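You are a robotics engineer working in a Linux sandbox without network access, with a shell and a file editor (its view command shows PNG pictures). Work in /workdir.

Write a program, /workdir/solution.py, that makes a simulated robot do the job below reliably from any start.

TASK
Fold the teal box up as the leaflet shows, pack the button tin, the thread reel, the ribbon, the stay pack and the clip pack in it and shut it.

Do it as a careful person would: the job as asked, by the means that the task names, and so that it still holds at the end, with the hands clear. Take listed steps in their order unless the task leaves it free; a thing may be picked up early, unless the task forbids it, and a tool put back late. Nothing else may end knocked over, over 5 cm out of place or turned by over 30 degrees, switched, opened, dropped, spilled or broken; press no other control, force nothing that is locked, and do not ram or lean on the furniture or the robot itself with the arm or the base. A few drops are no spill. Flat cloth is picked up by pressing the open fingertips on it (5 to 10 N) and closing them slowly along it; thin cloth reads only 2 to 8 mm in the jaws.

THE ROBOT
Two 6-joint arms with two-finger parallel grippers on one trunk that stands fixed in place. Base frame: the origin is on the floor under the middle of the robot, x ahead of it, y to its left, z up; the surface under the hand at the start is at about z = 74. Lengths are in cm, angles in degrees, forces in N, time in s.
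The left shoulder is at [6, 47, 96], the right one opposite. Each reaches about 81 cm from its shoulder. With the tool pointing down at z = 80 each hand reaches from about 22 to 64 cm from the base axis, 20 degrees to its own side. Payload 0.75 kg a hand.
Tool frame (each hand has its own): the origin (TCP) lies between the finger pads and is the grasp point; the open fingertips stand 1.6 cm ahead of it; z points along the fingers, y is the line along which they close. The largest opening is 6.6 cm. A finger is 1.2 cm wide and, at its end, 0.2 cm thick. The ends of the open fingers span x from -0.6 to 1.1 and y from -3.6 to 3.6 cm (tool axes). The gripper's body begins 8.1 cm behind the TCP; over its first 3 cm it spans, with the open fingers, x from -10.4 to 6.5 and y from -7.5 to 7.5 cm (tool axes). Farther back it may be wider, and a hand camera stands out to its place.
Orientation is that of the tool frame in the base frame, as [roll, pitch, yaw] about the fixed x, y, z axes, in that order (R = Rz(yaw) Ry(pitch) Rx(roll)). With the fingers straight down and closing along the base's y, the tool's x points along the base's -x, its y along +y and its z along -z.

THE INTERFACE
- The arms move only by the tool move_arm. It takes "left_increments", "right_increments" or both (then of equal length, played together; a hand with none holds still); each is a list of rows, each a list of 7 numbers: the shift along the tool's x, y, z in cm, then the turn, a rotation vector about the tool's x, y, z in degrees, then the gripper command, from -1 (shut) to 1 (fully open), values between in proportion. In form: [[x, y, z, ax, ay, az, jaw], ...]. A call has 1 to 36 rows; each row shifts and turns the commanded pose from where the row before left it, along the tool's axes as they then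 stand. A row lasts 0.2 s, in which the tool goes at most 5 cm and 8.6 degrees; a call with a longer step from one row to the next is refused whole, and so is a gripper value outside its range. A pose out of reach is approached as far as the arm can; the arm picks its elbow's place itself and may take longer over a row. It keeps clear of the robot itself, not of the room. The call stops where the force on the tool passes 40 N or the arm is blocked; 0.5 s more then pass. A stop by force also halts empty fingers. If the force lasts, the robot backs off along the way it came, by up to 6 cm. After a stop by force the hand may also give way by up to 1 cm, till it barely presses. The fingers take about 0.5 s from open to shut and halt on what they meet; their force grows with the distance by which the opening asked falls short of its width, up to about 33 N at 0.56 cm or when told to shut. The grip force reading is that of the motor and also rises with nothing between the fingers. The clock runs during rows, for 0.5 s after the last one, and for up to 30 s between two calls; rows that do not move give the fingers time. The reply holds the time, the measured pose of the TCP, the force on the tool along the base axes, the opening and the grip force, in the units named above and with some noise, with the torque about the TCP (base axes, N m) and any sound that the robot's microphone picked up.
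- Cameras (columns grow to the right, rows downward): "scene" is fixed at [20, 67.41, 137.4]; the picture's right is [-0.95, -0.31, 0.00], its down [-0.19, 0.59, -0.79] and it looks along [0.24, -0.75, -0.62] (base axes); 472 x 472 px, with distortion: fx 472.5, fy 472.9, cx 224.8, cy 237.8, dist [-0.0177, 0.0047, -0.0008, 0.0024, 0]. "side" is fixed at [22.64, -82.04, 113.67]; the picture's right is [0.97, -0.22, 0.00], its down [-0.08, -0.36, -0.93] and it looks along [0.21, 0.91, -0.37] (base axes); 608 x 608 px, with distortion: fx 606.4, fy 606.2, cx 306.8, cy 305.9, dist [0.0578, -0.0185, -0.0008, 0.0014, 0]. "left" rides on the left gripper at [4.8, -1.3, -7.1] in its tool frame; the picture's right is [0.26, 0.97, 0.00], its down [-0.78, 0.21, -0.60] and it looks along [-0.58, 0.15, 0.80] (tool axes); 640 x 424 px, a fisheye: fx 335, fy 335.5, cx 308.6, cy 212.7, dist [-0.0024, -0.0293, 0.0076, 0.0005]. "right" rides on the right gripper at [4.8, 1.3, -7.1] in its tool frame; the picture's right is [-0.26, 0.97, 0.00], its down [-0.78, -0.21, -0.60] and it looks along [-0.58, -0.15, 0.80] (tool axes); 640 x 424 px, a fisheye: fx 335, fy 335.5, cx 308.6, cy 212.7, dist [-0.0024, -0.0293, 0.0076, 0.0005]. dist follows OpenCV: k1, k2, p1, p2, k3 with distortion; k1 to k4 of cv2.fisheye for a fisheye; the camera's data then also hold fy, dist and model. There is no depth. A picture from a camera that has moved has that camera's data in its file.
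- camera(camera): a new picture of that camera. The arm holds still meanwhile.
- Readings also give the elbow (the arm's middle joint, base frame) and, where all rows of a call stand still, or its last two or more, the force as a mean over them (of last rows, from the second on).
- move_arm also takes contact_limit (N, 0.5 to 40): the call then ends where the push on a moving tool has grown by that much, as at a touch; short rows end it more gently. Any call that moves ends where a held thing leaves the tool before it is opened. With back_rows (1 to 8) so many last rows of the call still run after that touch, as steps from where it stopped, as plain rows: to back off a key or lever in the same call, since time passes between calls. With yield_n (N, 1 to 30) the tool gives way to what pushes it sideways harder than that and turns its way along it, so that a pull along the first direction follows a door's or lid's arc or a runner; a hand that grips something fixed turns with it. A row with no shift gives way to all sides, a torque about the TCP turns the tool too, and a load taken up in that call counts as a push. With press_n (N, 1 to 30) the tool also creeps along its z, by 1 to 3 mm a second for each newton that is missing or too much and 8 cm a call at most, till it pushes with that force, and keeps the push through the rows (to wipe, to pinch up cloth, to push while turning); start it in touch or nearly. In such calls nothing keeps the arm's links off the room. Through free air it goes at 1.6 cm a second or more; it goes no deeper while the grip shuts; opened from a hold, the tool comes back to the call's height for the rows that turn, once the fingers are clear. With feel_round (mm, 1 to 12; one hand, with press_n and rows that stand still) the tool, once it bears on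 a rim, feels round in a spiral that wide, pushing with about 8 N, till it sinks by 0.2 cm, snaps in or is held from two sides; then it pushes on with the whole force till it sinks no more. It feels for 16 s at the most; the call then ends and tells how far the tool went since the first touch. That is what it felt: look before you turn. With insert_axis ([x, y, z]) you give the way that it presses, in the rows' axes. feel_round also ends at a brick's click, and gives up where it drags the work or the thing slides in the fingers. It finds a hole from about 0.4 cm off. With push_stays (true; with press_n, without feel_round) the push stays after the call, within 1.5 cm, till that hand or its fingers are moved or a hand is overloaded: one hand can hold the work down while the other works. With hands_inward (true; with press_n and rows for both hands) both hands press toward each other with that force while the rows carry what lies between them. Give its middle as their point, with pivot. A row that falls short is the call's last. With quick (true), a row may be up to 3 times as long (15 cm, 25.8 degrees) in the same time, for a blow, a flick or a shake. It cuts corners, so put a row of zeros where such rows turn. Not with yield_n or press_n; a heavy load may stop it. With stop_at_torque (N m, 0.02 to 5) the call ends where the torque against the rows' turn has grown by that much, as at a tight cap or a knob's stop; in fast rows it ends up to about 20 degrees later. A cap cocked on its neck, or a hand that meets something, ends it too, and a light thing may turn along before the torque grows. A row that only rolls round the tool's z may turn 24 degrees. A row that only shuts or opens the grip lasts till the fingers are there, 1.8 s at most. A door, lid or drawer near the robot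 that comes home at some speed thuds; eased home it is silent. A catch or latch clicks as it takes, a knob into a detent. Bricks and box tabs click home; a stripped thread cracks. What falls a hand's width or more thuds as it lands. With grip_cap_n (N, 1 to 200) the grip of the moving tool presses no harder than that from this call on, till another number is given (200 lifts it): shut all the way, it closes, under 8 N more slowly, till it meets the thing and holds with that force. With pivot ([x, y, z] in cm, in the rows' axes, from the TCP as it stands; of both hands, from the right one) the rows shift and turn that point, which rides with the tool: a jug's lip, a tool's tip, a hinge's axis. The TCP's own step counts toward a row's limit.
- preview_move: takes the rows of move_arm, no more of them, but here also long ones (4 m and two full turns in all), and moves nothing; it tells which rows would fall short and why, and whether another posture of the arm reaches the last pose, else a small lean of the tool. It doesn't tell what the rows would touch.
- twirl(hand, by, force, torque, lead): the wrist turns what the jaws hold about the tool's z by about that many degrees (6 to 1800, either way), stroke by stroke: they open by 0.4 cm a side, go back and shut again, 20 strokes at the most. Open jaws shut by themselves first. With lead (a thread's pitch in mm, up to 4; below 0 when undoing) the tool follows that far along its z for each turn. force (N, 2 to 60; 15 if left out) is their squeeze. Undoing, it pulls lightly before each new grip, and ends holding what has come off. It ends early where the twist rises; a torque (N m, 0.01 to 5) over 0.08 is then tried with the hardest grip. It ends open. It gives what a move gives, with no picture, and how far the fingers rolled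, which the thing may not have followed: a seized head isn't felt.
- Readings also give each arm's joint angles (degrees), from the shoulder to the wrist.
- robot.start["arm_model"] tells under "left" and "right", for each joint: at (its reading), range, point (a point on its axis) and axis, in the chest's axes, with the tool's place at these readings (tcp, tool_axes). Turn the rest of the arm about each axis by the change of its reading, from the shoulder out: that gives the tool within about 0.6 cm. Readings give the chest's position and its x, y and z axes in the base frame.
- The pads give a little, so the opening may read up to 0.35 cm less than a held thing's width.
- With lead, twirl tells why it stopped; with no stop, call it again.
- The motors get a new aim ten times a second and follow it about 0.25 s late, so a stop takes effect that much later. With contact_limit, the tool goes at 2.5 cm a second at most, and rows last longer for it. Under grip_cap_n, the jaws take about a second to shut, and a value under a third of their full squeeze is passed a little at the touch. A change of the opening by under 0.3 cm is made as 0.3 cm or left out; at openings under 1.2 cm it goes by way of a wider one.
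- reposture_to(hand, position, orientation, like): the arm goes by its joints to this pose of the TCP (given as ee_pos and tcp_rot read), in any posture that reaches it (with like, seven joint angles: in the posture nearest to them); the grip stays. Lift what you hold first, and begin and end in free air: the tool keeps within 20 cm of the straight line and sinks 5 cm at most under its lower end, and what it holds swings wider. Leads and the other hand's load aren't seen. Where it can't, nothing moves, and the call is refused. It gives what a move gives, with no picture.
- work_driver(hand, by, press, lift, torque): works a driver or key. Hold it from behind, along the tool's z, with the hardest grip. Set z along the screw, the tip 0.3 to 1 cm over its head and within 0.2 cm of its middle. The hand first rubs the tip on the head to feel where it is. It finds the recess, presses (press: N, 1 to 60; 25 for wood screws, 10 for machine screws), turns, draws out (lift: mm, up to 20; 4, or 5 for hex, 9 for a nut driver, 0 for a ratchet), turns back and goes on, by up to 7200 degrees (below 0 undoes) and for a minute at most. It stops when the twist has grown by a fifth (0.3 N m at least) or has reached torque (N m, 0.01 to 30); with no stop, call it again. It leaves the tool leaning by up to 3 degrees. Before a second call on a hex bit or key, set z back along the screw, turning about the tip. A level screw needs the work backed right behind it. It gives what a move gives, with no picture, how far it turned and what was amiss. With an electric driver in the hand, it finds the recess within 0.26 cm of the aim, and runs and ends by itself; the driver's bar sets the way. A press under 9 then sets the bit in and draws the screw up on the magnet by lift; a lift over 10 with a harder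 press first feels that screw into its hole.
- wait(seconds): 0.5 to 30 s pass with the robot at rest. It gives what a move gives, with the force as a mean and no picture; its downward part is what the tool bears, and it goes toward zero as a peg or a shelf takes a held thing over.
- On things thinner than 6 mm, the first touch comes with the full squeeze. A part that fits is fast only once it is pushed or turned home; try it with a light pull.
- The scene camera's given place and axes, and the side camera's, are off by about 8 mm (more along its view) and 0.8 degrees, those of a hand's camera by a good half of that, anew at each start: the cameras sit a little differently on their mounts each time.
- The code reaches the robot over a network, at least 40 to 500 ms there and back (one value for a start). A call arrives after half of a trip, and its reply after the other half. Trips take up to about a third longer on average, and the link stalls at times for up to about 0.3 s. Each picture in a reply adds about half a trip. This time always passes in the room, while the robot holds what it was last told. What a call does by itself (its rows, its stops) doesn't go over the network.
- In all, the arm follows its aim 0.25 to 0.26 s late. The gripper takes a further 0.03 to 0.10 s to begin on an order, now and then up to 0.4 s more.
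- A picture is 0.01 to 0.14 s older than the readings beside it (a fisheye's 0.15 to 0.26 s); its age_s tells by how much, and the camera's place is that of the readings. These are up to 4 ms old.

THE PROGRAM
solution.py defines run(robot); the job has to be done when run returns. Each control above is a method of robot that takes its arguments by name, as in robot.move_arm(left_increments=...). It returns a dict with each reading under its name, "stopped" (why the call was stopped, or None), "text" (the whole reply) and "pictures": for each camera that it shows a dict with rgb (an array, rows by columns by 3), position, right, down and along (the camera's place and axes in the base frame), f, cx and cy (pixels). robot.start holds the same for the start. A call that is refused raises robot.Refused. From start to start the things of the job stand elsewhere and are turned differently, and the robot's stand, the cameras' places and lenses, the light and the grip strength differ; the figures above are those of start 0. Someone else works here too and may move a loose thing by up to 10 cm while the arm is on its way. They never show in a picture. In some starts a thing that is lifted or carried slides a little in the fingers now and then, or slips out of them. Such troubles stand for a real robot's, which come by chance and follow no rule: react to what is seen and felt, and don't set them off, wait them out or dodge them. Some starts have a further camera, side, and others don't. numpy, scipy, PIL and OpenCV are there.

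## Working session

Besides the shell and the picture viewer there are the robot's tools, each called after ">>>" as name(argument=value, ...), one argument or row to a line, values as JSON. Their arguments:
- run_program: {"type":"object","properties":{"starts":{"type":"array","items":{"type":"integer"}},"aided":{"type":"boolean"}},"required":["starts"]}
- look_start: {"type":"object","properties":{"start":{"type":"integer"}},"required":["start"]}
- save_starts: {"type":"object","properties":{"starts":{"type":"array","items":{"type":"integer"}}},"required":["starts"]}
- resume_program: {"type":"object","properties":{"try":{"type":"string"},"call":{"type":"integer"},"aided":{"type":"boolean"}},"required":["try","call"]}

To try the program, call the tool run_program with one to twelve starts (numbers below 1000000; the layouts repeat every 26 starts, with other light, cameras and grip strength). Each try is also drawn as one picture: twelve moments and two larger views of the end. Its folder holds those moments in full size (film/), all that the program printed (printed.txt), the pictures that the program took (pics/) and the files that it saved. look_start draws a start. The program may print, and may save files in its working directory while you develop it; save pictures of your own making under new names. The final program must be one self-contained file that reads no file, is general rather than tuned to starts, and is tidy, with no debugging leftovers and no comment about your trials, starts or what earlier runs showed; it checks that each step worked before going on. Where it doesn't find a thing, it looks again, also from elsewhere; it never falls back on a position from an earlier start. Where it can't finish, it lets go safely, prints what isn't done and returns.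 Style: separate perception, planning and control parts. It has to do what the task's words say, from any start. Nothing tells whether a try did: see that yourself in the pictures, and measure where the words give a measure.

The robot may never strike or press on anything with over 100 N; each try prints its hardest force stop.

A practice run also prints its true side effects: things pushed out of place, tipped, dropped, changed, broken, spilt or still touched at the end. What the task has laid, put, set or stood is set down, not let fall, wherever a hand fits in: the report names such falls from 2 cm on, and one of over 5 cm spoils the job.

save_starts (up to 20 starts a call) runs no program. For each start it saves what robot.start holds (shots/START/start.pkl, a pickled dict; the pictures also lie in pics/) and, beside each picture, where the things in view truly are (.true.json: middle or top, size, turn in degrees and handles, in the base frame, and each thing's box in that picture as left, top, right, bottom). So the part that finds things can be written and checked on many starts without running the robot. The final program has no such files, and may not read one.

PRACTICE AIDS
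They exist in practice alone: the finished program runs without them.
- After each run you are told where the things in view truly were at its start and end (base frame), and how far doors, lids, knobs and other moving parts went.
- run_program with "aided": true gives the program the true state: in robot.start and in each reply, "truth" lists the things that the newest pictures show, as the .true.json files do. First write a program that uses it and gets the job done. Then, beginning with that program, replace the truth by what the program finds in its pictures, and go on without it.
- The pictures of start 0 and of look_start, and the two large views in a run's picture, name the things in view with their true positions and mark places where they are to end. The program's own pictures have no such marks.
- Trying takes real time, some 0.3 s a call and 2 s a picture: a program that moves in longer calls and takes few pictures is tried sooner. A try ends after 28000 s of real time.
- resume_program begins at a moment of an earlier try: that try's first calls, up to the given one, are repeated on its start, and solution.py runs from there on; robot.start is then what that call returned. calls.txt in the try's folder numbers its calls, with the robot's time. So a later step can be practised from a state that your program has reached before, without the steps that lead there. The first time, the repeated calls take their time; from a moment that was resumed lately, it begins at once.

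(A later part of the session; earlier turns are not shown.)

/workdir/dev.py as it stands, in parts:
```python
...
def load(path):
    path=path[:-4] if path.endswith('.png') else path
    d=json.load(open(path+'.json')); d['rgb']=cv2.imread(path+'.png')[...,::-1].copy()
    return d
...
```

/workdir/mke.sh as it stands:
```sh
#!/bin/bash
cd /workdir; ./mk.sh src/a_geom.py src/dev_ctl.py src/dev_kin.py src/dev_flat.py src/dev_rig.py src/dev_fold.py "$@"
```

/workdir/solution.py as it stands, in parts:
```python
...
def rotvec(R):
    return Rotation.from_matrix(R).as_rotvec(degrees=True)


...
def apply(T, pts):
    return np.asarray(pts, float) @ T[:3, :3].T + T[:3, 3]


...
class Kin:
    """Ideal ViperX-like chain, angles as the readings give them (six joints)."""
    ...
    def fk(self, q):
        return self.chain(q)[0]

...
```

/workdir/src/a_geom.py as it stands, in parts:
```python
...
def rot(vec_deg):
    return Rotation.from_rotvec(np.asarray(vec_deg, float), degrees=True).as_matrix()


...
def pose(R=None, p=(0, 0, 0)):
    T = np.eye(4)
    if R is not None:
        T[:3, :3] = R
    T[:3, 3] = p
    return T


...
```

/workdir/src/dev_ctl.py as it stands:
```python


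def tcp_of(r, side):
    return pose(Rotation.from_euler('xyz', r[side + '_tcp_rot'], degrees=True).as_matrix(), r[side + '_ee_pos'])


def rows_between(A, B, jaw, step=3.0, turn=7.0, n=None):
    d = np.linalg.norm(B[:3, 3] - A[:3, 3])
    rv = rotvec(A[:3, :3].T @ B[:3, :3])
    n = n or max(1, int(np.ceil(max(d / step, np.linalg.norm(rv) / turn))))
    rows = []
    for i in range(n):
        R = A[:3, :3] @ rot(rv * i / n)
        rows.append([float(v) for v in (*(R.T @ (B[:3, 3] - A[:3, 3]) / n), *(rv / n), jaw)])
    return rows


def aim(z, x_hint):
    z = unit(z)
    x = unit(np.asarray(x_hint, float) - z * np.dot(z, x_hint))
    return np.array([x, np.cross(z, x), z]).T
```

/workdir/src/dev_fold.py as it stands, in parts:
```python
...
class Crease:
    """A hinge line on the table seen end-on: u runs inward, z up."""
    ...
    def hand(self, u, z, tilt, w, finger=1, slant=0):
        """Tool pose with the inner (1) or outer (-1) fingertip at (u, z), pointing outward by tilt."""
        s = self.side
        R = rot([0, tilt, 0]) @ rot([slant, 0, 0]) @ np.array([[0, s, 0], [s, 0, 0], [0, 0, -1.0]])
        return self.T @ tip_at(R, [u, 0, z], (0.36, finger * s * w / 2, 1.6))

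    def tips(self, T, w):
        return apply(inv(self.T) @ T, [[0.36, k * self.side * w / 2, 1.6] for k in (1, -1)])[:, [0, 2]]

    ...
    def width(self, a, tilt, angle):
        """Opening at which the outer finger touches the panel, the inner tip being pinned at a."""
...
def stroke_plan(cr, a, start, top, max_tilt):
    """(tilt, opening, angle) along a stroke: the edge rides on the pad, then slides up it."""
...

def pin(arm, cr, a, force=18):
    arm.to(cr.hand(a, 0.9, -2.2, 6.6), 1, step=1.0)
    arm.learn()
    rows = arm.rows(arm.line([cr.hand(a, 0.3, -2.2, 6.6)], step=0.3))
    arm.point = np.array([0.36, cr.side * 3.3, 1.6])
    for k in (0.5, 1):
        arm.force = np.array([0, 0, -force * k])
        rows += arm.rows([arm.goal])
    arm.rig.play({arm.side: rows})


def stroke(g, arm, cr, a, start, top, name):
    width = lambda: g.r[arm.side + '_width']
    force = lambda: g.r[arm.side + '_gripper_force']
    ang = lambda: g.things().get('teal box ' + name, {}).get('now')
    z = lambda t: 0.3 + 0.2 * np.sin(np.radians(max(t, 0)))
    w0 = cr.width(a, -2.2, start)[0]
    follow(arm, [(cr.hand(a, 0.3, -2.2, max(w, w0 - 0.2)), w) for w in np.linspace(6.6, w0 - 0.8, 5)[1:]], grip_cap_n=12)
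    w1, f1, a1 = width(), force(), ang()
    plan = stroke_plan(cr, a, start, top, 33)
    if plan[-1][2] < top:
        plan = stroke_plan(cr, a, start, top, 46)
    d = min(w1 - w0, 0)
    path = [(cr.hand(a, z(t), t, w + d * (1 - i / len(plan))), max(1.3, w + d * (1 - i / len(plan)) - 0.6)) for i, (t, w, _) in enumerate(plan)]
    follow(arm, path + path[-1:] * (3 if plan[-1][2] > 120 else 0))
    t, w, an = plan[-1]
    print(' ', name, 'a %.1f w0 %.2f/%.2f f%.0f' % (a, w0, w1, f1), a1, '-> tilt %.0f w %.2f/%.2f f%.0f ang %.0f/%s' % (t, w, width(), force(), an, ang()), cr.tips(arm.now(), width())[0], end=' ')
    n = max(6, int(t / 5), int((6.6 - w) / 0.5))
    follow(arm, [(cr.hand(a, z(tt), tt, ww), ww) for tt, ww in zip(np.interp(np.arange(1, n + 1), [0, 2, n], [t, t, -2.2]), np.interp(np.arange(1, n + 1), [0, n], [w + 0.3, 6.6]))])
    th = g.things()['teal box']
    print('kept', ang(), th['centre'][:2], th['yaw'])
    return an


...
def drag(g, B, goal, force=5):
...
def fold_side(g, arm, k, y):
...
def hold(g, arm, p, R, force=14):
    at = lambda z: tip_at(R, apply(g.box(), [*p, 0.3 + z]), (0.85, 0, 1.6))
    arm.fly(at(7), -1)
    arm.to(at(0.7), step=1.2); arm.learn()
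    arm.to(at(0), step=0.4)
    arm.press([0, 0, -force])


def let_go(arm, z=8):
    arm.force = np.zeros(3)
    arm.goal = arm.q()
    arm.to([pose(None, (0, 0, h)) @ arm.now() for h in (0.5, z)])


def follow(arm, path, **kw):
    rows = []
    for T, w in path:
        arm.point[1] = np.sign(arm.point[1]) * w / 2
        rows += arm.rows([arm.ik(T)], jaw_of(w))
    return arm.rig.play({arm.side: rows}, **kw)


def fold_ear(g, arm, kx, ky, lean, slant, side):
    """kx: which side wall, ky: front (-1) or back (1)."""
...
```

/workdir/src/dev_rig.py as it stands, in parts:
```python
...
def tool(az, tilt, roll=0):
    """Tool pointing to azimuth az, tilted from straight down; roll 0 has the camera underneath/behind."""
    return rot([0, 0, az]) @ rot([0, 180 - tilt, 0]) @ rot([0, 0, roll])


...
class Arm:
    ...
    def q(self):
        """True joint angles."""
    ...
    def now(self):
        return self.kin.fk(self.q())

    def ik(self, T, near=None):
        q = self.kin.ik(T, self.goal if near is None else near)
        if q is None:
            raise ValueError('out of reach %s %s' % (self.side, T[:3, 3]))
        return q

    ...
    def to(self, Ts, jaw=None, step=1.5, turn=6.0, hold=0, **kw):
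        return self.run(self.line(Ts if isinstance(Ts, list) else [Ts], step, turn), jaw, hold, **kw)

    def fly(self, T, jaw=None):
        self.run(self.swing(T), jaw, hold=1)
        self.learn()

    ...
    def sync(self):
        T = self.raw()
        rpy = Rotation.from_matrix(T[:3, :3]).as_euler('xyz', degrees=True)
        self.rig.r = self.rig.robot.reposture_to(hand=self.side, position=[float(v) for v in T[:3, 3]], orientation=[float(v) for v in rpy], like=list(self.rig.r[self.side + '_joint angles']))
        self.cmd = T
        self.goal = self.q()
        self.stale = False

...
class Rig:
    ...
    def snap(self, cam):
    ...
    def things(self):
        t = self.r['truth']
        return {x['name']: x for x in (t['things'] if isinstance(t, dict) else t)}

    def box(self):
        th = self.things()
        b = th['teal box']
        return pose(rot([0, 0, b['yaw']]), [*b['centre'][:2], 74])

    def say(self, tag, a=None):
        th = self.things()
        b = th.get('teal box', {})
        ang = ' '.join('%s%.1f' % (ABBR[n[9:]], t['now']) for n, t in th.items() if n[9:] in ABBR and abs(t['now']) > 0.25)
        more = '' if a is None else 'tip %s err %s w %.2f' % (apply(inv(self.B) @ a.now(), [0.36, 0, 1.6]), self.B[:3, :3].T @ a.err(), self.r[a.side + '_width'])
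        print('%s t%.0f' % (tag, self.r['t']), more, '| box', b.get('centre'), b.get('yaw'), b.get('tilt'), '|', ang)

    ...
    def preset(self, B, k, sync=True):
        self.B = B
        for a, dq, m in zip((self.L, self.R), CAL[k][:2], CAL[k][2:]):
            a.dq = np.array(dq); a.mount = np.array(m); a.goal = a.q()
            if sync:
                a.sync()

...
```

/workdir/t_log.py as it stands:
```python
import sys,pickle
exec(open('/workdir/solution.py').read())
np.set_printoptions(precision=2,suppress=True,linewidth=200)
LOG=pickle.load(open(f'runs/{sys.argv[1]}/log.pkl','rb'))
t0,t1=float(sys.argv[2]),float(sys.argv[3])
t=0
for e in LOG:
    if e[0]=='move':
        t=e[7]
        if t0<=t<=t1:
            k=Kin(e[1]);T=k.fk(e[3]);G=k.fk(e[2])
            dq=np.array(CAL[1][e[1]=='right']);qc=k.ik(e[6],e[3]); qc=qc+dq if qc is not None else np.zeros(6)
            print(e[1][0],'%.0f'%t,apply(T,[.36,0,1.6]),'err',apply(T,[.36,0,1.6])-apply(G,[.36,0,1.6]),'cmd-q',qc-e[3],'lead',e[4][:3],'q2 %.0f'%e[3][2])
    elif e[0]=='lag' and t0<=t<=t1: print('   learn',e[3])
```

>>> run_program(
  starts=[1],
  aided=true,
)

```text
start 1: the program ran to its end; ended at 192 s after 80 calls; force stops 0; side effects: none; picture: runs/021_start1/film.png
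truly, at the start (base frame, cm): teal box middle [39.9, 4.3, 74.1], turned -2.0 degrees; button tin middle [37.5, -25.6, 75.9], turned -111.0 degrees; teal box inside top [39.9, 4.5, 74.3], turned -2.0 degrees; thread reel middle [34.4, -33.7, 76.3], turned -111.0 degrees; ribbon middle [45.5, -28.7, 75.7], turned -111.0 degrees; stay pack middle [42.6, -36.6, 75.8], turned -21.0 degrees; clip pack middle [52.6, -33.8, 75.9], turned -111.0 degrees; teal box left front ear middle [27.6, -5.4, 74.1], turned to -0.0 degrees (shut 90.0, open 0.0); teal box left side middle [28.0, 4.7, 74.1], turned to 0.0 degrees (shut 90.0, open 0.0); teal box front wall middle [39.5, -5.6, 74.1], turned to -0.0 degrees (shut 90.0, open 0.0); teal box wall top middle [39.4, -8.2, 74.1], turned to -0.0 degrees (shut 90.0, open 0.0); teal box inner wall middle [39.3, -10.7, 74.1], turned to 0.0 degrees (shut 90.0, open 0.0); teal box left back ear middle [28.3, 14.6, 74.1], turned to 0.0 degrees (shut 90.0, open 0.0); trim board middle [44.0, -32.6, 74.4], turned -111.0 degrees; teal box back wall middle [40.2, 14.2, 74.1], turned to -0.0 degrees (shut 90.0, open 0.0); teal box right front ear middle [51.4, -6.3, 74.1], turned to -0.0 degrees (shut 90.0, open 0.0)
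truly, at the end (base frame, cm): teal box middle [41.9, 4.7, 74.2], turned 5.0 degrees; button tin middle [37.5, -25.6, 75.9], turned -111.0 degrees; teal box inside top [41.9, 4.9, 74.3], turned 5.0 degrees; thread reel middle [34.4, -33.7, 76.3], turned -111.0 degrees; ribbon middle [45.5, -28.7, 75.7], turned -111.0 degrees; stay pack middle [42.6, -36.6, 75.8], turned -21.0 degrees; clip pack middle [52.6, -33.8, 75.9], turned -111.0 degrees; teal box wall top middle [43.0, -7.8, 74.2], turned to 0.1 degrees (shut 90.0, open 0.0); teal box front wall middle [42.8, -5.2, 74.2], turned to -0.0 degrees (shut 90.0, open 0.0); teal box inner wall middle [43.3, -10.3, 74.2], turned to 0.0 degrees (shut 90.0, open 0.0); teal box lid middle [40.2, 24.0, 74.1], turned to -0.0 degrees (shut 90.0, open 0.0); teal box back wall middle [41.0, 14.6, 74.1], turned to 0.0 degrees (shut 90.0, open 0.0); teal box left front ear middle [32.5, -6.4, 76.3], turned to -1.1 degrees (shut 90.0, open 0.0); teal box right back ear middle [51.2, 15.5, 76.3], turned to -0.4 degrees (shut 90.0, open 0.0); teal box right front ear middle [53.1, -4.5, 76.3], turned to -0.4 degrees (shut 90.0, open 0.0); teal box right lid wing middle [51.0, 25.2, 74.2], turned to 0.0 degrees (shut 90.0, open 0.0)
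truly, parts that move: teal box left front ear turns from 90 (shut) to 0 (open) degrees: -0 at the start, -1.4 to -0 on the way, -1.1 at the end; teal box left side turns from 90 (shut) to 0 (open) degrees: 0 at the start, 0 to 134.4 on the way, 71.8 at the end; teal box front wall turns from 90 (shut) to 0 (open) degrees: -0 at the start, -0 to 0.1 on the way, -0 at the end; teal box wall top turns from 90 (shut) to 0 (open) degrees: -0 at the start, -0 to 0.1 on the way, 0.1 at the end; teal box inner wall turns from 90 (shut) to 0 (open) degrees: 0 at the start, 0 to 0 on the way, 0 at the end; teal box left back ear turns from 90 (shut) to 0 (open) degrees: 0 at the start, -1.4 to 0 on the way, -1.2 at the end; teal box back wall turns from 90 (shut) to 0 (open) degrees: -0 at the start, -0 to 0.2 on the way, 0 at the end; teal box right front ear turns from 90 (shut) to 0 (open) degrees: -0 at the start, -0.4 to -0 on the way, -0.4 at the end
drag err [array([0.33, 0.64, 0.07]), array([-0.31, -0.04,  0.14])]
dragged t20  | box [42.9, 15.3, 74.2] -1.0 0 | 
  left side a 1.5 w0 6.06/5.91 f11 0.5 -> tilt 20 w 5.85/5.68 f8 ang 30/29.6 [1.3  0.36] kept 8.7 [42.8, 15.4] -1.0
  left side a 1.6 w0 6.00/5.94 f10 9.2 -> tilt 43 w 5.06/4.65 f7 ang 68/62.9 [0.94 0.43] kept 29.5 [43.0, 15.3] -1.0
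  left side a 2.1 w0 5.84/5.68 f10 30.9 -> tilt 46 w 1.17/1.09 f0 ang 144/134.4 [1.66 0.39] kept 72.8 [43.5, 15.2] -1.0
  right side a 1.5 w0 6.06/5.97 f10 0.0 -> tilt 20 w 5.85/5.61 f5 ang 30/25.9 [1.31 0.41] kept 8.5 [43.3, 15.3] -1.0
   !! 119.8 ['stopped in row 15 (left hand): the held thing left the tool; the commanded pose is now the measured one']
  right side a 1.6 w0 6.00/6.01 f10 8.9 -> tilt 43 w 5.07/4.42 f0 ang 68/24.4 [1.36 0.47] kept 24.4 [41.8, 15.3] 0.0
   !! 140.0 ['stopped in row 17 (left hand): the held thing left the tool; the commanded pose is now the measured one']
  right side a 1.9 w0 5.88/5.91 f10 25.3 -> tilt 44 w 4.16/2.84 f7 ang 92/78.7 [1.24 1.14] kept 37.0 [40.1, 15.3] 1.0
  right side a 2.4 w0 5.79/5.21 f4 45.8 -> tilt 33 w 1.48/1.39 f4 ang 144/128.2 [2.13 0.44] kept 69.2 [39.1, 15.4] 1.0
  right side a 3.2 w0 4.40/4.03 f3 74.4 -> tilt 21 w 2.18/1.72 f4 ang 144/134.0 [2.74 0.4 ] kept 74.4 [38.0, 15.4] 2.0
drag err [array([-0.53, -0.5 ,  0.06]), array([0.24, 0.09, 0.07])]
dragged t192  | box [41.9, 4.7, 74.2] 5.0 0 | LFE-1.1 RBE-0.4 RFE-0.4
```

```bash
cd /workdir; python3 t_log.py 021_start1 25 145; cat runs/021_start1/calls.txt | sed -n 28,60p
```

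```text
l 25 [31.51 19.63 80.81] err [-0.01  0.13 -0.08] cmd-q [ 0.12 -0.15 -0.94  0.13  0.26 -0.19] lead [ 1.  1. -1.] q2 114
   learn [-0.12  0.15  0.94 -0.13 -0.26  0.19]
l 28 [31.62 19.44 74.93] err [ 0.06 -0.06  0.15] cmd-q [ 0.08 -0.07  0.06  0.11 -0.63 -0.08] lead [1. 1. 1.] q2 115
   learn [-0.08  0.07 -0.06 -0.11  0.63  0.08]
l 29 [31.56 19.44 74.16] err [-0.01 -0.05 -0.02] cmd-q [0.05 0.75 0.76 0.45 0.13 0.04] lead [1.   1.   0.99] q2 115
l 36 [31.65 19.51 74.2 ] err [-0.28  0.02  0.01] cmd-q [-0.16  0.93  0.09  0.06  0.24  0.2 ] lead [-1.  1. -1.] q2 115
l 38 [31.96 19.48 75.34] err [-0.17 -0.01 -0.05] cmd-q [-0.38  0.9  -0.29  0.01 -0.05 -0.51] lead [-1.  1. -1.] q2 99
l 40 [31.39 19.46 74.2 ] err [-0.17 -0.04  0.03] cmd-q [ 0.14  0.72  0.58 -0.36  0.05  0.52] lead [ 1. -1.  1.] q2 116
l 42 [31.38 19.69 74.91] err [-0.18  0.19 -0.16] cmd-q [ 0.13 -1.71 -0.25 -0.01  0.03  0.09] lead [ 1.   -1.    0.92] q2 116
l 43 [31.57 19.52 74.7 ] err [ 0.06 -0.08 -0.07] cmd-q [ 0.09 -0.25 -0.03  0.05 -0.03 -0.01] lead [0.69 1.   1.  ] q2 116
   learn [-0.09  0.25  0.03 -0.05  0.03  0.01]
l 45 [31.53 19.58 74.19] err [ 0.01 -0.02  0.02] cmd-q [0.15 0.78 0.73 0.25 0.18 0.29] lead [0.69 1.   0.99] q2 116
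l 55 [31.7  19.64 74.2 ] err [-0.21  0.05  0.01] cmd-q [-0.08  0.87  0.11  0.12  0.28  0.39] lead [-1.  1. -1.] q2 115
l 58 [32.46 19.59 76.01] err [-0.5   0.02 -0.15] cmd-q [-0.73  0.77 -0.9  -0.52 -1.11  0.08] lead [-1.  1. -1.] q2 80
l 61 [31.03 19.5  74.22] err [-0.48 -0.1   0.04] cmd-q [-0.33  0.6   0.82 -0.23 -0.73 -0.19] lead [ 1. -1.  1.] q2 116
l 62 [31.19 19.67 74.94] err [-0.33  0.07 -0.14] cmd-q [-0.21 -1.73 -0.14  0.11 -0.19 -0.15] lead [ 1.   -1.    0.92] q2 116
l 64 [32.11 19.54 74.82] err [-0.14  0.05  0.04] cmd-q [-0.18  0.   -1.04  0.25  0.2  -0.32] lead [-1.  1. -1.] q2 115
   learn [ 0.18 -0.    1.04 -0.25 -0.2   0.32]
l 65 [32.39 19.28 74.17] err [ 0.14 -0.21  0.  ] cmd-q [0.01 0.6  0.73 0.27 0.08 0.31] lead [-1.    1.   -0.99] q2 114
l 72 [32.5  19.37 74.21] err [-0.22 -0.11  0.02] cmd-q [-0.3   0.82  0.27  0.25  0.12  0.28] lead [-1.  1. -1.] q2 113
l 79 [34.7  19.35 74.78] err [-0.44 -0.09 -0.08] cmd-q [-0.81  0.9  -0.99 -0.91 -1.37 -0.58] lead [-1.  1. -1.] q2 69
l 82 [32.25 19.23 74.19] err [ 0.   -0.26  0.02] cmd-q [ 0.07  0.41  1.23 -0.27 -0.22  0.67] lead [ 1. -1.  1.] q2 114
l 83 [32.15 19.36 74.9 ] err [-0.1  -0.13 -0.18] cmd-q [ 0.01 -1.97  0.21 -0.33  0.04  0.33] lead [ 1.   -1.    0.92] q2 114
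l 86 [32.38 19.26 80.98] err [ 0.13 -0.22  0.1 ] cmd-q [ 0.01 -1.65 -0.47  0.23 -0.06 -0.1 ] lead [ 1. -1. -1.] q2 112
l 89 [55.23 21.25 80.93] err [0.18 0.15 0.04] cmd-q [ 0.2  -0.1  -1.52  0.09  0.75  0.  ] lead [-1.  1. -1.] q2 53
   learn [-0.2   0.1   1.52 -0.09 -0.75 -0.  ]
l 91 [54.96 21.28 74.47] err [-0.05  0.18 -0.31] cmd-q [ 0.14 -0.73  0.2   0.15 -0.7  -0.16] lead [-1.  1.  1.] q2 54
   learn [-0.14  0.73 -0.2  -0.15  0.7   0.16]
l 93 [55.08 21.24 74.19] err [0.07 0.14 0.02] cmd-q [ 0.2   0.78  0.61 -0.2  -0.78 -0.18] lead [-1.    1.    0.98] q2 55
l 100 [54.81 21.22 74.24] err [0.17 0.12 0.05] cmd-q [ 0.26  0.53  0.79 -0.13 -0.62  0.1 ] lead [ 0.13 -1.    1.  ] q2 56
l 102 [54.57 21.25 75.38] err [ 0.13  0.14 -0.01] cmd-q [ 0.3   0.49  1.46  0.31 -0.33  0.3 ] lead [ 1. -1.  1.] q2 84
l 104 [54.97 21.21 74.24] err [-0.04  0.11  0.06] cmd-q [-0.01  1.19 -0.55  0.17  0.18  0.1 ] lead [-1.  1. -1.] q2 55
l 106 [55.33 20.9  75.38] err [ 0.32 -0.2   0.31] cmd-q [ 0.07 -2.36 -0.67 -0.06  0.43  0.21] lead [-1. -1. -1.] q2 54
l 107 [54.87 21.17 74.73] err [ 0.11  0.07 -0.05] cmd-q [ 0.21 -2.39 -0.04  0.05 -0.12  0.27] lead [-0.21 -1.    1.  ] q2 56
   learn [-0.21  2.39  0.04 -0.05  0.12 -0.27]
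l 109 [54.78 21.22 74.2 ] err [0.02 0.12 0.03] cmd-q [ 0.2   0.87  0.41 -0.26 -0.63  0.15] lead [-0.21  1.    0.98] q2 56
l 115 [54.59 21.21 74.25] err [0.23 0.1  0.06] cmd-q [ 0.27  0.52  0.79 -0.06 -0.42  0.22] lead [ 1. -1.  1.] q2 57
l 122 [54.73 21.3  74.22] err [-0.03  0.2   0.05] cmd-q [ 0.18  1.27 -0.79 -0.16  0.36  0.51] lead [-1.  1. -1.] q2 57
l 124 [55.39 20.7  77.53] err [ 0.63 -0.4   1.26] cmd-q [ 0.05 -1.65 -0.17 -0.12  0.06 -0.03] lead [-1. -1. -1.] q2 54
l 127 [52.84 21.36 74.77] err [ 0.03  0.06 -0.01] cmd-q [ 0.21 -2.18 -0.29  0.03  0.    0.28] lead [ 1. -1.  1.] q2 64
   learn [-0.21  2.18  0.29 -0.03 -0.   -0.28]
l 129 [52.76 21.36 74.2 ] err [-0.05  0.06  0.03] cmd-q [ 0.13  0.91  0.28 -0.24 -0.6   0.22] lead [1.   1.   0.98] q2 64
l 135 [52.61 21.28 74.25] err [ 0.27 -0.02  0.06] cmd-q [ 0.18  0.45  0.89 -0.04 -0.37  0.37] lead [ 1. -1.  1.] q2 65
l 142 [52.77 21.36 74.23] err [-0.04  0.06  0.05] cmd-q [-0.05  0.89 -0.04  0.13 -0.3   0.17] lead [-1.  1. -1.] q2 64
l 144 [53.47 20.86 77.13] err [ 0.66 -0.44  0.86] cmd-q [ 0.01 -1.82 -0.3  -0.05  0.54 -0.06] lead [-1. -1. -1.] q2 63
28 78.7 s move_arm
29 81.5 s move_arm
30 82.6 s move_arm
31 82.9 s camera
32 86.1 s move_arm
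33 86.4 s camera
34 89.3 s move_arm
35 91.4 s move_arm
36 93.2 s move_arm
37 100.1 s move_arm
38 102.5 s move_arm
39 104.5 s move_arm
40 105.6 s move_arm
41 105.8 s camera
42 106.9 s move_arm
43 108.7 s move_arm
44 115.0 s move_arm
45 119.8 s move_arm
46 122.3 s move_arm
47 124.0 s move_arm
48 125.0 s reposture_to
49 125.3 s camera
50 126.9 s move_arm
51 128.7 s move_arm
52 135.0 s move_arm
53 140.0 s move_arm
54 142.3 s move_arm
55 144.1 s move_arm
56 145.1 s reposture_to
57 145.3 s camera
58 147.0 s move_arm
59 148.7 s move_arm
60 150.5 s move_arm
```

```bash
cd /workdir; cat > exp/e10.py <<'E'

def work(g):
    L, R = g.L, g.R
    B = g.box()
    g.preset(B, 1, sync=False)
    L.to(pose(None, (0, 0, 2)) @ L.now()); L.sync()
    name = 'right side'
    cr = Crease(g.box(), (9.65, 6), (-1, 0), 4.51, -1)
    r = g.things()['teal box ' + name]['now']
    a = 1.6
    pin(L, cr, a)
    z = lambda t: 0.3 + 0.2 * np.sin(np.radians(max(t, 0)))
    w0 = cr.width(a, -2.2, r)[0]
    follow(L, [(cr.hand(a, 0.3, -2.2, max(w, w0 - 0.2)), w) for w in np.linspace(6.6, w0 - 0.8, 5)[1:]], grip_cap_n=12)
    plan = stroke_plan(cr, a, r, 144, 46)
    path = [(cr.hand(a, z(t), t, w), max(1.3, w - 0.6)) for t, w, _ in plan]
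    for i in range(0, len(path), 2):
        follow(L, path[i:i + 2])
        w = g.r['left_width']
        th = g.things()
        print(np.array(plan[min(i + 1, len(plan) - 1)]), 'w %.2f f %.0f' % (w, g.r['left_gripper_force']), cr.tips(L.now(), w)[0], th['teal box']['centre'], th['teal box ' + name]['now'], g.r['left_ft_force'], (L.kin.ik(L.cmd, L.goal) + L.dq - L.q()).round(1))
E
./mke.sh exp/e10.py; python3 -c "import solution"
```

```text
(no output)
```

>>> resume_program(
  try="021_start1",
  call=41,
  aided=true,
)

```text
start 1: the program ran to its end; ended at 130 s after 13 calls; force stops 0; side effects: trim box is still touched; picture: runs/022_start1/film.png
truly, at the start (base frame, cm): teal box middle [39.9, 4.3, 74.1], turned -2.0 degrees; button tin middle [37.5, -25.6, 75.9], turned -111.0 degrees; teal box inside top [39.9, 4.5, 74.3], turned -2.0 degrees; thread reel middle [34.4, -33.7, 76.3], turned -111.0 degrees; ribbon middle [45.5, -28.7, 75.7], turned -111.0 degrees; stay pack middle [42.6, -36.6, 75.8], turned -21.0 degrees; clip pack middle [52.6, -33.8, 75.9], turned -111.0 degrees; teal box left front ear middle [27.6, -5.4, 74.1], turned to -0.0 degrees (shut 90.0, open 0.0); teal box left side middle [28.0, 4.7, 74.1], turned to 0.0 degrees (shut 90.0, open 0.0); teal box front wall middle [39.5, -5.6, 74.1], turned to -0.0 degrees (shut 90.0, open 0.0); teal box wall top middle [39.4, -8.2, 74.1], turned to -0.0 degrees (shut 90.0, open 0.0); teal box inner wall middle [39.3, -10.7, 74.1], turned to 0.0 degrees (shut 90.0, open 0.0); teal box left back ear middle [28.3, 14.6, 74.1], turned to 0.0 degrees (shut 90.0, open 0.0); trim board middle [44.0, -32.6, 74.4], turned -111.0 degrees; teal box back wall middle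 [40.2, 14.2, 74.1], turned to -0.0 degrees (shut 90.0, open 0.0); teal box right front ear middle [51.4, -6.3, 74.1], turned to -0.0 degrees (shut 90.0, open 0.0)
truly, at the end (base frame, cm): teal box middle [42.0, 15.3, 74.1], turned 0.0 degrees; button tin middle [37.5, -25.6, 75.9], turned -111.0 degrees; teal box inside top [42.0, 15.5, 74.3], turned 0.0 degrees; thread reel middle [34.4, -33.7, 76.3], turned -111.0 degrees; ribbon middle [45.5, -28.7, 75.7], turned -111.0 degrees; stay pack middle [42.6, -36.6, 75.8], turned -21.0 degrees; clip pack middle [52.6, -33.8, 75.9], turned -111.0 degrees; teal box right back ear middle [53.7, 25.1, 75.1], turned to 0.0 degrees (shut 90.0, open 0.0); teal box right side middle [53.7, 15.3, 75.1], turned to 25.0 degrees (shut 90.0, open 0.0); teal box back wall middle [42.1, 25.3, 74.2], turned to 0.0 degrees (shut 90.0, open 0.0); teal box right lid wing middle [53.0, 34.9, 74.2], turned to 0.0 degrees (shut 90.0, open 0.0); teal box right front ear middle [53.6, 5.1, 75.1], turned to 0.0 degrees (shut 90.0, open 0.0); teal box lid middle [42.1, 34.7, 74.2], turned to -0.0 degrees (shut 90.0, open 0.0); teal box front wall middle [42.0, 5.4, 74.2], turned to 0.1 degrees (shut 90.0, open 0.0); teal box left back ear middle [31.7, 25.2, 76.3], turned to -1.3 degrees (shut 90.0, open 0.0); teal box wall top middle [41.9, 2.8, 74.2], turned to 0.1 degrees (shut 90.0, open 0.0)
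truly, parts that move: teal box left front ear turns from 90 (shut) to 0 (open) degrees: -0 at the start, -1.4 to -0 on the way, -1.3 at the end; teal box left side turns from 90 (shut) to 0 (open) degrees: 0 at the start, 0 to 134.4 on the way, 72.5 at the end; teal box front wall turns from 90 (shut) to 0 (open) degrees: -0 at the start, -0 to 0.1 on the way, 0.1 at the end; teal box wall top turns from 90 (shut) to 0 (open) degrees: -0 at the start, -0 to 0.1 on the way, 0.1 at the end; teal box inner wall turns from 90 (shut) to 0 (open) degrees: 0 at the start, 0 to 0 on the way, -0 at the end; teal box left back ear turns from 90 (shut) to 0 (open) degrees: 0 at the start, -1.4 to 0 on the way, -1.3 at the end; teal box back wall turns from 90 (shut) to 0 (open) degrees: -0 at the start, -0 to 0.2 on the way, 0 at the end; teal box right front ear turns from 90 (shut) to 0 (open) degrees: -0 at the start, -0 to -0 on the way, 0 at the end
[ 3.8   5.97 16.47] w 5.97 f 11 [1.51 0.35] [43.4, 15.2, 74.1] 17.4 [12.3, -5.2, 14.4] [ 0.2  0.8  0.7 -0.1  0.   0.1]
[ 9.68  5.89 24.44] w 5.91 f 9 [1.54 0.37] [43.3, 15.2, 74.1] 25.4 [6.9, -2.5, 15.0] [ 0.3  0.9  0.8 -0.1  0.3  0.4]
[15.59  5.8  32.41] w 5.78 f 10 [1.56 0.36] [43.3, 15.3, 74.1] 33.3 [7.1, -3.5, 15.3] [ 0.3  0.8  1.1 -0.   0.2  0.5]
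[21.54  5.68 40.38] w 5.45 f 8 [1.38 0.4 ] [43.3, 15.3, 74.1] 39.8 [11.5, -5.7, 14.3] [ 0.4  0.5  1.8 -0.1 -0.3  1. ]
[27.56  5.53 48.35] w 5.05 f 3 [1.33 0.42] [42.9, 15.3, 74.1] 44.2 [10.8, -6.3, 13.1] [ 0.4  0.6  1.6 -0.2 -0.2  1. ]
[33.66  5.36 56.32] w 4.92 f 4 [1.36 0.43] [42.9, 15.3, 74.1] 51.4 [10.7, -6.4, 11.6] [ 0.4  0.7  1.4 -0.1 -0.   1. ]
   !! 128.8 ['stopped in row 2 (left hand): the held thing left the tool; the commanded pose is now the measured one']
[39.87  5.17 64.29] w 4.39 f 0 [1.28 0.49] [42.1, 15.3, 74.1] 25.0 [0.4, 0.2, -0.8] [-0.  -0.1  0.1 -0.1 -0.1  0.1]
[43.02  5.07 68.28] w 4.52 f 0 [1.37 0.46] [42.0, 15.3, 74.1] 25.0 [5.9, -3.4, 6.0] [ 0.6  0.9  1.4 -0.2 -0.3  0.5]
```

```bash
cd /workdir; python3 - <<'E'
p='exp/e10.py'; s=open(p).read()
s=s.replace("    pin(L, cr, a)\n","    pin(L, cr, a, 20)\n    L.force = L.force - 2 * cr.T[:3, 0]\n").replace("grip_cap_n=12","grip_cap_n=7").replace("w - 0.6","w - 1.0")
open(p,'w').write(s)
E
./mke.sh exp/e10.py; python3 -c "import solution"
```

```text
(no output)
```

>>> resume_program(
  try="021_start1",
  call=41,
  aided=true,
)

```text
start 1: the program ran to its end; ended at 130 s after 13 calls; force stops 0; side effects: trim box is still touched; trim box right side is still touched; picture: runs/023_start1/film.png
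truly, at the start (base frame, cm): teal box middle [39.9, 4.3, 74.1], turned -2.0 degrees; button tin middle [37.5, -25.6, 75.9], turned -111.0 degrees; teal box inside top [39.9, 4.5, 74.3], turned -2.0 degrees; thread reel middle [34.4, -33.7, 76.3], turned -111.0 degrees; ribbon middle [45.5, -28.7, 75.7], turned -111.0 degrees; stay pack middle [42.6, -36.6, 75.8], turned -21.0 degrees; clip pack middle [52.6, -33.8, 75.9], turned -111.0 degrees; teal box left front ear middle [27.6, -5.4, 74.1], turned to -0.0 degrees (shut 90.0, open 0.0); teal box left side middle [28.0, 4.7, 74.1], turned to 0.0 degrees (shut 90.0, open 0.0); teal box front wall middle [39.5, -5.6, 74.1], turned to -0.0 degrees (shut 90.0, open 0.0); teal box wall top middle [39.4, -8.2, 74.1], turned to -0.0 degrees (shut 90.0, open 0.0); teal box inner wall middle [39.3, -10.7, 74.1], turned to 0.0 degrees (shut 90.0, open 0.0); teal box left back ear middle [28.3, 14.6, 74.1], turned to 0.0 degrees (shut 90.0, open 0.0); trim board middle [44.0, -32.6, 74.4], turned -111.0 degrees; teal box back wall middle [40.2, 14.2, 74.1], turned to -0.0 degrees (shut 90.0, open 0.0); teal box right front ear middle [51.4, -6.3, 74.1], turned to -0.0 degrees (shut 90.0, open 0.0)
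truly, at the end (base frame, cm): teal box middle [43.1, 15.4, 74.1], turned 0.0 degrees; button tin middle [37.5, -25.6, 75.9], turned -111.0 degrees; teal box inside top [43.1, 15.5, 74.3], turned 0.0 degrees; thread reel middle [34.4, -33.7, 76.3], turned -111.0 degrees; ribbon middle [45.5, -28.7, 75.7], turned -111.0 degrees; stay pack middle [42.6, -36.6, 75.8], turned -21.0 degrees; clip pack middle [52.6, -33.8, 75.9], turned -111.0 degrees; teal box right back ear middle [53.7, 25.2, 76.2], turned to 0.0 degrees (shut 90.0, open 0.0); teal box right side middle [53.7, 15.3, 76.2], turned to 65.2 degrees (shut 90.0, open 0.0); teal box back wall middle [43.1, 25.3, 74.2], turned to 0.0 degrees (shut 90.0, open 0.0); teal box right lid wing middle [54.1, 34.9, 74.2], turned to 0.0 degrees (shut 90.0, open 0.0); teal box right front ear middle [53.6, 5.1, 76.2], turned to 0.0 degrees (shut 90.0, open 0.0); teal box lid middle [43.2, 34.7, 74.2], turned to -0.0 degrees (shut 90.0, open 0.0); teal box front wall middle [43.0, 5.4, 74.2], turned to 0.1 degrees (shut 90.0, open 0.0); teal box left back ear middle [32.8, 25.3, 76.3], turned to -1.3 degrees (shut 90.0, open 0.0); teal box left side middle [32.8, 15.4, 76.3], turned to 72.6 degrees (shut 90.0, open 0.0)
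truly, parts that move: teal box left front ear turns from 90 (shut) to 0 (open) degrees: -0 at the start, -0 to -0 on the way, -0 at the end; teal box left side turns from 90 (shut) to 0 (open) degrees: 0 at the start, 0 to 72.7 on the way, 72.6 at the end; teal box front wall turns from 90 (shut) to 0 (open) degrees: -0 at the start, -0 to 0.1 on the way, 0.1 at the end; teal box wall top turns from 90 (shut) to 0 (open) degrees: -0 at the start, -0 to 0.1 on the way, 0.1 at the end; teal box inner wall turns from 90 (shut) to 0 (open) degrees: 0 at the start, 0 to 0 on the way, -0 at the end; teal box left back ear turns from 90 (shut) to 0 (open) degrees: 0 at the start, -1.4 to 0 on the way, -1.3 at the end; teal box back wall turns from 90 (shut) to 0 (open) degrees: -0 at the start, -0 to -0 on the way, 0 at the end; teal box right front ear turns from 90 (shut) to 0 (open) degrees: -0 at the start, -0 to -0 on the way, 0 at the end
[ 3.8   5.97 16.47] w 5.97 f 6 [1.47 0.34] [43.4, 15.3, 74.1] 16.7 [8.4, -5.0, 18.6] [-0.4  0.9  0.8 -0.4 -0.3  0.6]
[ 9.68  5.89 24.44] w 5.87 f 8 [1.47 0.35] [43.4, 15.3, 74.1] 24.9 [11.3, -7.2, 16.1] [-0.3  1.   0.6 -0.3  0.4  0.7]
[15.59  5.8  32.41] w 5.81 f 6 [1.51 0.37] [43.4, 15.3, 74.1] 32.4 [9.0, -6.1, 15.9] [-0.3  0.8  1.3 -0.2 -0.1  0.9]
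[21.54  5.68 40.38] w 5.68 f 7 [1.49 0.38] [43.3, 15.3, 74.1] 40.6 [7.0, -6.0, 17.3] [-0.4  0.8  1.3  0.3  0.1  0.6]
[27.56  5.53 48.35] w 5.51 f 6 [1.51 0.41] [43.3, 15.3, 74.1] 48.7 [8.5, -7.3, 16.5] [-0.4  0.9  1.3  0.7  0.1  0.4]
[33.66  5.36 56.32] w 5.35 f 6 [1.49 0.43] [43.3, 15.3, 74.1] 56.4 [3.8, -2.3, 15.4] [-0.2  0.9  1.4 -0.3  0.1  1.6]
[39.87  5.17 64.29] w 5.12 f 4 [1.5  0.45] [43.3, 15.3, 74.1] 64.0 [6.5, -5.3, 13.3] [-0.2  0.9  1.4  0.1 -0.1  1. ]
[43.02  5.07 68.28] w 4.88 f 5 [1.49 0.48] [43.1, 15.4, 74.1] 65.3 [2.7, -0.8, 16.2] [-0.1  1.1  1.2  0.4 -0.4  0.7]
```

```bash
cd /workdir; python3 - <<'E'
p='src/dev_fold.py'; s=open(p).read()
s=s.replace("def pin(arm, cr, a, force=18):","def pin(arm, cr, a, force=20):")
s=s.replace("arm.force = np.array([0, 0, -force * k])","arm.force = k * (np.array([0, 0, -force]) - 1.5 * cr.T[:3, 0])")
s=s.replace("grip_cap_n=12)","grip_cap_n=9 if start < 4 else 7)").replace("len(plan)) - 0.6))","len(plan)) - 1.0))")
s=s.replace("stroke_plan(cr, a, start, top, 46)","stroke_plan(cr, a, start, top, 43)")
open(p,'w').write(s)
E
cat > exp/e11.py <<'E'

def work(g):
    L, R = g.L, g.R
    B = pose(rot([0, 0, -2.07]), [39.86, 4.31, 74])
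    g.preset(B, 1)
    L.fly(pose(tool(-50, 25, 0), [36, 16, 92]))
    drag(g, B, pose(None, [42, 17.5, 74])); g.say('dragged')
    R.fly(pose(tool(50, 25, 0), [34, -15, 90]))
    fold_side(g, L, -1, 4)
    g.snap('left')
    fold_side(g, L, 1, 5)
    g.snap('left')
    print('calls', g.calls)
    hold(g, R, (0, -15), tool(55, 40, 0))
    fold_ear(g, L, 1, 1, 15, 0, -1)
    g.snap('left'); g.snap('scene')
    fold_ear(g, L, -1, 1, 15, 0, 1)
    g.snap('left'); g.snap('scene')
    let_go(R)
E
./mke.sh exp/e11.py; python3 -c "import solution"
```

```text
(no output)
```

>>> run_program(
  starts=[1],
  aided=true,
)

```text
start 1: the program ran to its end; ended at 301 s after 134 calls; force stops 0; side effects: none; picture: runs/024_start1/film.png
truly, at the start (base frame, cm): teal box middle [39.9, 4.3, 74.1], turned -2.0 degrees; button tin middle [37.5, -25.6, 75.9], turned -111.0 degrees; teal box inside top [39.9, 4.5, 74.3], turned -2.0 degrees; thread reel middle [34.4, -33.7, 76.3], turned -111.0 degrees; ribbon middle [45.5, -28.7, 75.7], turned -111.0 degrees; stay pack middle [42.6, -36.6, 75.8], turned -21.0 degrees; clip pack middle [52.6, -33.8, 75.9], turned -111.0 degrees; teal box left front ear middle [27.6, -5.4, 74.1], turned to -0.0 degrees (shut 90.0, open 0.0); teal box left side middle [28.0, 4.7, 74.1], turned to 0.0 degrees (shut 90.0, open 0.0); teal box front wall middle [39.5, -5.6, 74.1], turned to -0.0 degrees (shut 90.0, open 0.0); teal box wall top middle [39.4, -8.2, 74.1], turned to -0.0 degrees (shut 90.0, open 0.0); teal box inner wall middle [39.3, -10.7, 74.1], turned to 0.0 degrees (shut 90.0, open 0.0); teal box left back ear middle [28.3, 14.6, 74.1], turned to 0.0 degrees (shut 90.0, open 0.0); trim board middle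 [44.0, -32.6, 74.4], turned -111.0 degrees; teal box back wall middle [40.2, 14.2, 74.1], turned to -0.0 degrees (shut 90.0, open 0.0); teal box right front ear middle [51.4, -6.3, 74.1], turned to -0.0 degrees (shut 90.0, open 0.0)
truly, at the end (base frame, cm): teal box middle [37.0, 17.0, 74.2], turned 6.0 degrees; button tin middle [37.5, -25.6, 75.9], turned -111.0 degrees; teal box inside top [37.0, 17.2, 74.3], turned 6.0 degrees; thread reel middle [34.4, -33.7, 76.3], turned -111.0 degrees; ribbon middle [45.5, -28.7, 75.7], turned -111.0 degrees; stay pack middle [42.6, -36.6, 75.8], turned -21.0 degrees; clip pack middle [52.6, -33.8, 75.9], turned -111.0 degrees; teal box inner wall middle [38.5, 2.0, 74.1], turned to 0.1 degrees (shut 90.0, open 0.0); teal box wall top middle [38.2, 4.6, 74.2], turned to -0.0 degrees (shut 90.0, open 0.0); teal box left back ear middle [24.2, 25.7, 74.2], turned to 0.2 degrees (shut 90.0, open 0.0); teal box front wall middle [38.0, 7.1, 74.2], turned to -0.1 degrees (shut 90.0, open 0.0); teal box back wall middle [36.0, 26.9, 74.2], turned to 0.0 degrees (shut 90.0, open 0.0); teal box left side middle [25.2, 15.8, 74.2], turned to 0.1 degrees (shut 90.0, open 0.0); teal box right front ear middle [48.3, 7.9, 76.3], turned to -1.2 degrees (shut 90.0, open 0.0); teal box left lid wing middle [24.2, 35.5, 74.2], turned to 0.0 degrees (shut 90.0, open 0.0); teal box left front ear middle [26.2, 5.7, 74.2], turned to 1.3 degrees (shut 90.0, open 0.0)
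truly, parts that move: teal box left front ear turns from 90 (shut) to 0 (open) degrees: -0 at the start, -0 to 1.3 on the way, 1.3 at the end; teal box left side turns from 90 (shut) to 0 (open) degrees: 0 at the start, 0 to 0.6 on the way, 0.1 at the end; teal box front wall turns from 90 (shut) to 0 (open) degrees: -0 at the start, -0.1 to 0.2 on the way, -0.1 at the end; teal box wall top turns from 90 (shut) to 0 (open) degrees: -0 at the start, -0.1 to -0 on the way, -0 at the end; teal box inner wall turns from 90 (shut) to 0 (open) degrees: 0 at the start, 0 to 0.1 on the way, 0.1 at the end; teal box left back ear turns from 90 (shut) to 0 (open) degrees: 0 at the start, 0 to 0.2 on the way, 0.2 at the end; teal box back wall turns from 90 (shut) to 0 (open) degrees: -0 at the start, -1.5 to 0.1 on the way, 0 at the end; teal box right front ear turns from 90 (shut) to 0 (open) degrees: -0 at the start, -2.1 to -0 on the way, -1.2 at the end
drag err [array([0.37, 0.48, 0.06]), array([-0.29,  0.06,  0.14])]
dragged t20  | box [42.1, 16.3, 74.2] -1.0 0 | 
  left side a 1.5 w0 6.06/5.91 f8 0.2 -> tilt 20 w 5.85/4.92 f0 ang 30/0.0 [1.09 0.34] kept 0.1 [41.8, 16.3] -1.0
  left side a 1.5 w0 6.06/5.87 f8 0.3 -> tilt 20 w 5.85/4.82 f0 ang 30/0.0 [1.15 0.34] kept 0.1 [41.5, 16.3] -1.0
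  left side a 1.5 w0 6.06/5.71 f8 0.4 -> tilt 20 w 5.85/4.79 f0 ang 30/0.0 [1.02 0.35] kept 0.1 [41.4, 16.3] -1.0
  left side a 1.5 w0 6.06/5.81 f8 0.0 -> tilt 20 w 5.85/4.82 f0 ang 30/0.1 [1.08 0.36] kept 0.1 [41.2, 16.3] -2.0
  left side a 1.5 w0 6.06/5.78 f7 0.3 -> tilt 20 w 5.85/4.75 f0 ang 30/0.0 [1.03 0.35] kept 0.0 [41.0, 16.3] -2.0
  left side a 1.5 w0 6.06/5.87 f8 0.4 -> tilt 20 w 5.85/4.79 f0 ang 30/0.0 [1.   0.36] kept 0.1 [40.7, 16.3] -2.0
  left side a 1.5 w0 6.06/6.01 f8 0.6 -> tilt 20 w 5.85/4.82 f0 ang 30/0.0 [1.12 0.35] kept 0.1 [40.4, 16.3] -2.0
  right side a 1.5 w0 6.06/6.20 f7 0.3 -> tilt 20 w 5.85/4.85 f0 ang 30/0.0 [1.42 0.36] kept 0.0 [40.4, 16.4] -2.0
  right side a 1.5 w0 6.06/6.11 f8 0.8 -> tilt 20 w 5.85/4.98 f0 ang 30/2.0 [1.39 0.37] kept 2.0 [40.4, 16.4] -2.0
  right side a 1.5 w0 6.05/5.64 f7 2.0 -> tilt 19 w 5.84/4.69 f0 ang 30/4.5 [1.15 0.38] kept 4.5 [40.1, 16.5] -2.0
  right side a 1.6 w0 6.03/5.97 f4 4.9 -> tilt 40 w 5.28/5.05 f5 ang 60/58.5 [1.38 0.49] kept 26.6 [39.7, 16.7] -1.0
  right side a 2.0 w0 5.86/5.87 f6 26.8 -> tilt 42 w 4.09/3.66 f0 ang 93/99.3 [1.93 0.46] kept 51.1 [39.6, 16.8] -1.0
  right side a 3.2 w0 5.70/5.12 f6 62.3 -> tilt 30 w 1.99/2.41 f6 ang 144/135.5 [3.3 0.4] kept 70.9 [39.3, 16.9] -1.0
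  right side a 3.2 w0 4.27/4.95 f1 70.9 -> tilt 21 w 2.22/2.61 f4 ang 144/133.4 [3.24 0.39] kept 73.3 [39.1, 17.0] -2.0
calls 111
right back ear [[14.1, 102.9], [1.8, 120.7], [1.5, 107.5]] kept [1.4, 73.3] [37.0, 17.1, 74.2] 6.0
left back ear [[0.2, 0.1], [0.2, 0.1], [0.2, 0.1]] kept [0.2, 0.1] [37.0, 17.1, 74.2] 6.0
```

```bash
cd /workdir; cat > t_log2.py <<'E'
import sys,pickle
exec(open('/workdir/solution.py').read())
np.set_printoptions(precision=2,suppress=True,linewidth=200)
LOG=pickle.load(open(f'runs/{sys.argv[1]}/log.pkl','rb'))
t0,t1=float(sys.argv[2]),float(sys.argv[3])
for e in LOG:
    if e[0]=='move' and t0<=e[7]<=t1:
        k=Kin(e[1]);T=k.fk(e[3]);G=k.fk(e[2])
        print(e[1][0],'%.0f'%e[7],apply(T,[.36,-3,1.6]),apply(T,[.36,3,1.6]),'rot err',rotvec(T[:3,:3]@G[:3,:3].T))
E
python3 t_log2.py 024_start1 27 50; echo;  python3 t_log2.py 021_start1 27 40; python3 t_log2.py 024_start1 130 150; echo;  python3 t_log2.py 021_start1 90 105
```

```text
l 28 [27.74 20.55 74.71] [33.74 20.47 74.92] rot err [-0.14  0.23  0.19]
l 29 [27.74 20.53 74.05] [33.74 20.42 74.29] rot err [-0.04 -0.1  -0.04]
l 36 [27.85 20.57 74.06] [33.85 20.44 74.29] rot err [ 0.19 -0.01 -0.26]
l 38 [28.48 20.6  76.21] [34.12 20.45 74.16] rot err [ 0.18 -0.55 -0.64]
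l 40 [27.44 20.53 74.11] [33.43 20.45 74.29] rot err [0.26 0.51 0.24]
l 41 [27.58 20.62 74.84] [33.57 20.48 75.07] rot err [ 0.4  -0.03 -0.35]
l 42 [27.6  20.43 74.71] [33.59 20.29 74.96] rot err [-0.18 -0.19 -0.36]
l 44 [27.42 20.62 74.05] [33.42 20.54 74.28] rot err [ 0.18 -0.01  0.23]

l 28 [28.62 19.49 74.81] [34.62 19.38 75.04] rot err [ 0.12  0.01 -0.05]
l 29 [28.56 19.5  74.04] [34.55 19.39 74.27] rot err [-0.04  0.04 -0.06]
l 36 [28.66 19.57 74.1 ] [34.65 19.45 74.29] rot err [ 0.05  0.38 -0.15]
l 38 [29.14 19.53 76.37] [34.77 19.42 74.31] rot err [ 0.2  -0.38 -0.24]
l 131 [26.62 20.92 74.1 ] [32.61 20.66 74.3 ] rot err [ 0.41  0.29 -0.54]
l 134 [27.23 20.9  76.19] [32.87 20.65 74.15] rot err [ 0.17 -0.53 -0.64]
l 136 [26.13 20.83 74.15] [32.12 20.63 74.29] rot err [0.27 0.85 0.15]
l 137 [26.18 20.97 74.91] [32.17 20.71 75.1 ] rot err [ 0.49  0.32 -0.39]
l 141 [26.42 20.56 80.97] [32.41 20.29 81.17] rot err [ 0.17  0.3  -0.56]
l 144 [49.13 21.28 81.05] [55.13 21.06 80.84] rot err [-0.17 -0.01 -0.13]
l 146 [48.77 21.17 74.99] [54.76 20.95 74.75] rot err [-0.15  0.08 -0.04]
l 148 [48.78 21.21 74.29] [54.78 21.01 74.06] rot err [0.04 0.04 0.07]

l 91 [51.96 21.32 74.61] [57.96 21.23 74.32] rot err [0.24 0.52 0.14]
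l 93 [52.08 21.28 74.31] [58.08 21.2  74.08] rot err [-0.01 -0.    0.2 ]
l 100 [51.81 21.28 74.35] [57.81 21.17 74.13] rot err [-0.11 -0.17 -0.01]
l 102 [51.76 21.28 74.35] [57.39 21.21 76.42] rot err [0.13 0.3  0.25]
l 104 [51.98 21.29 74.33] [57.97 21.14 74.14] rot err [ 0.21 -0.31 -0.43]
```

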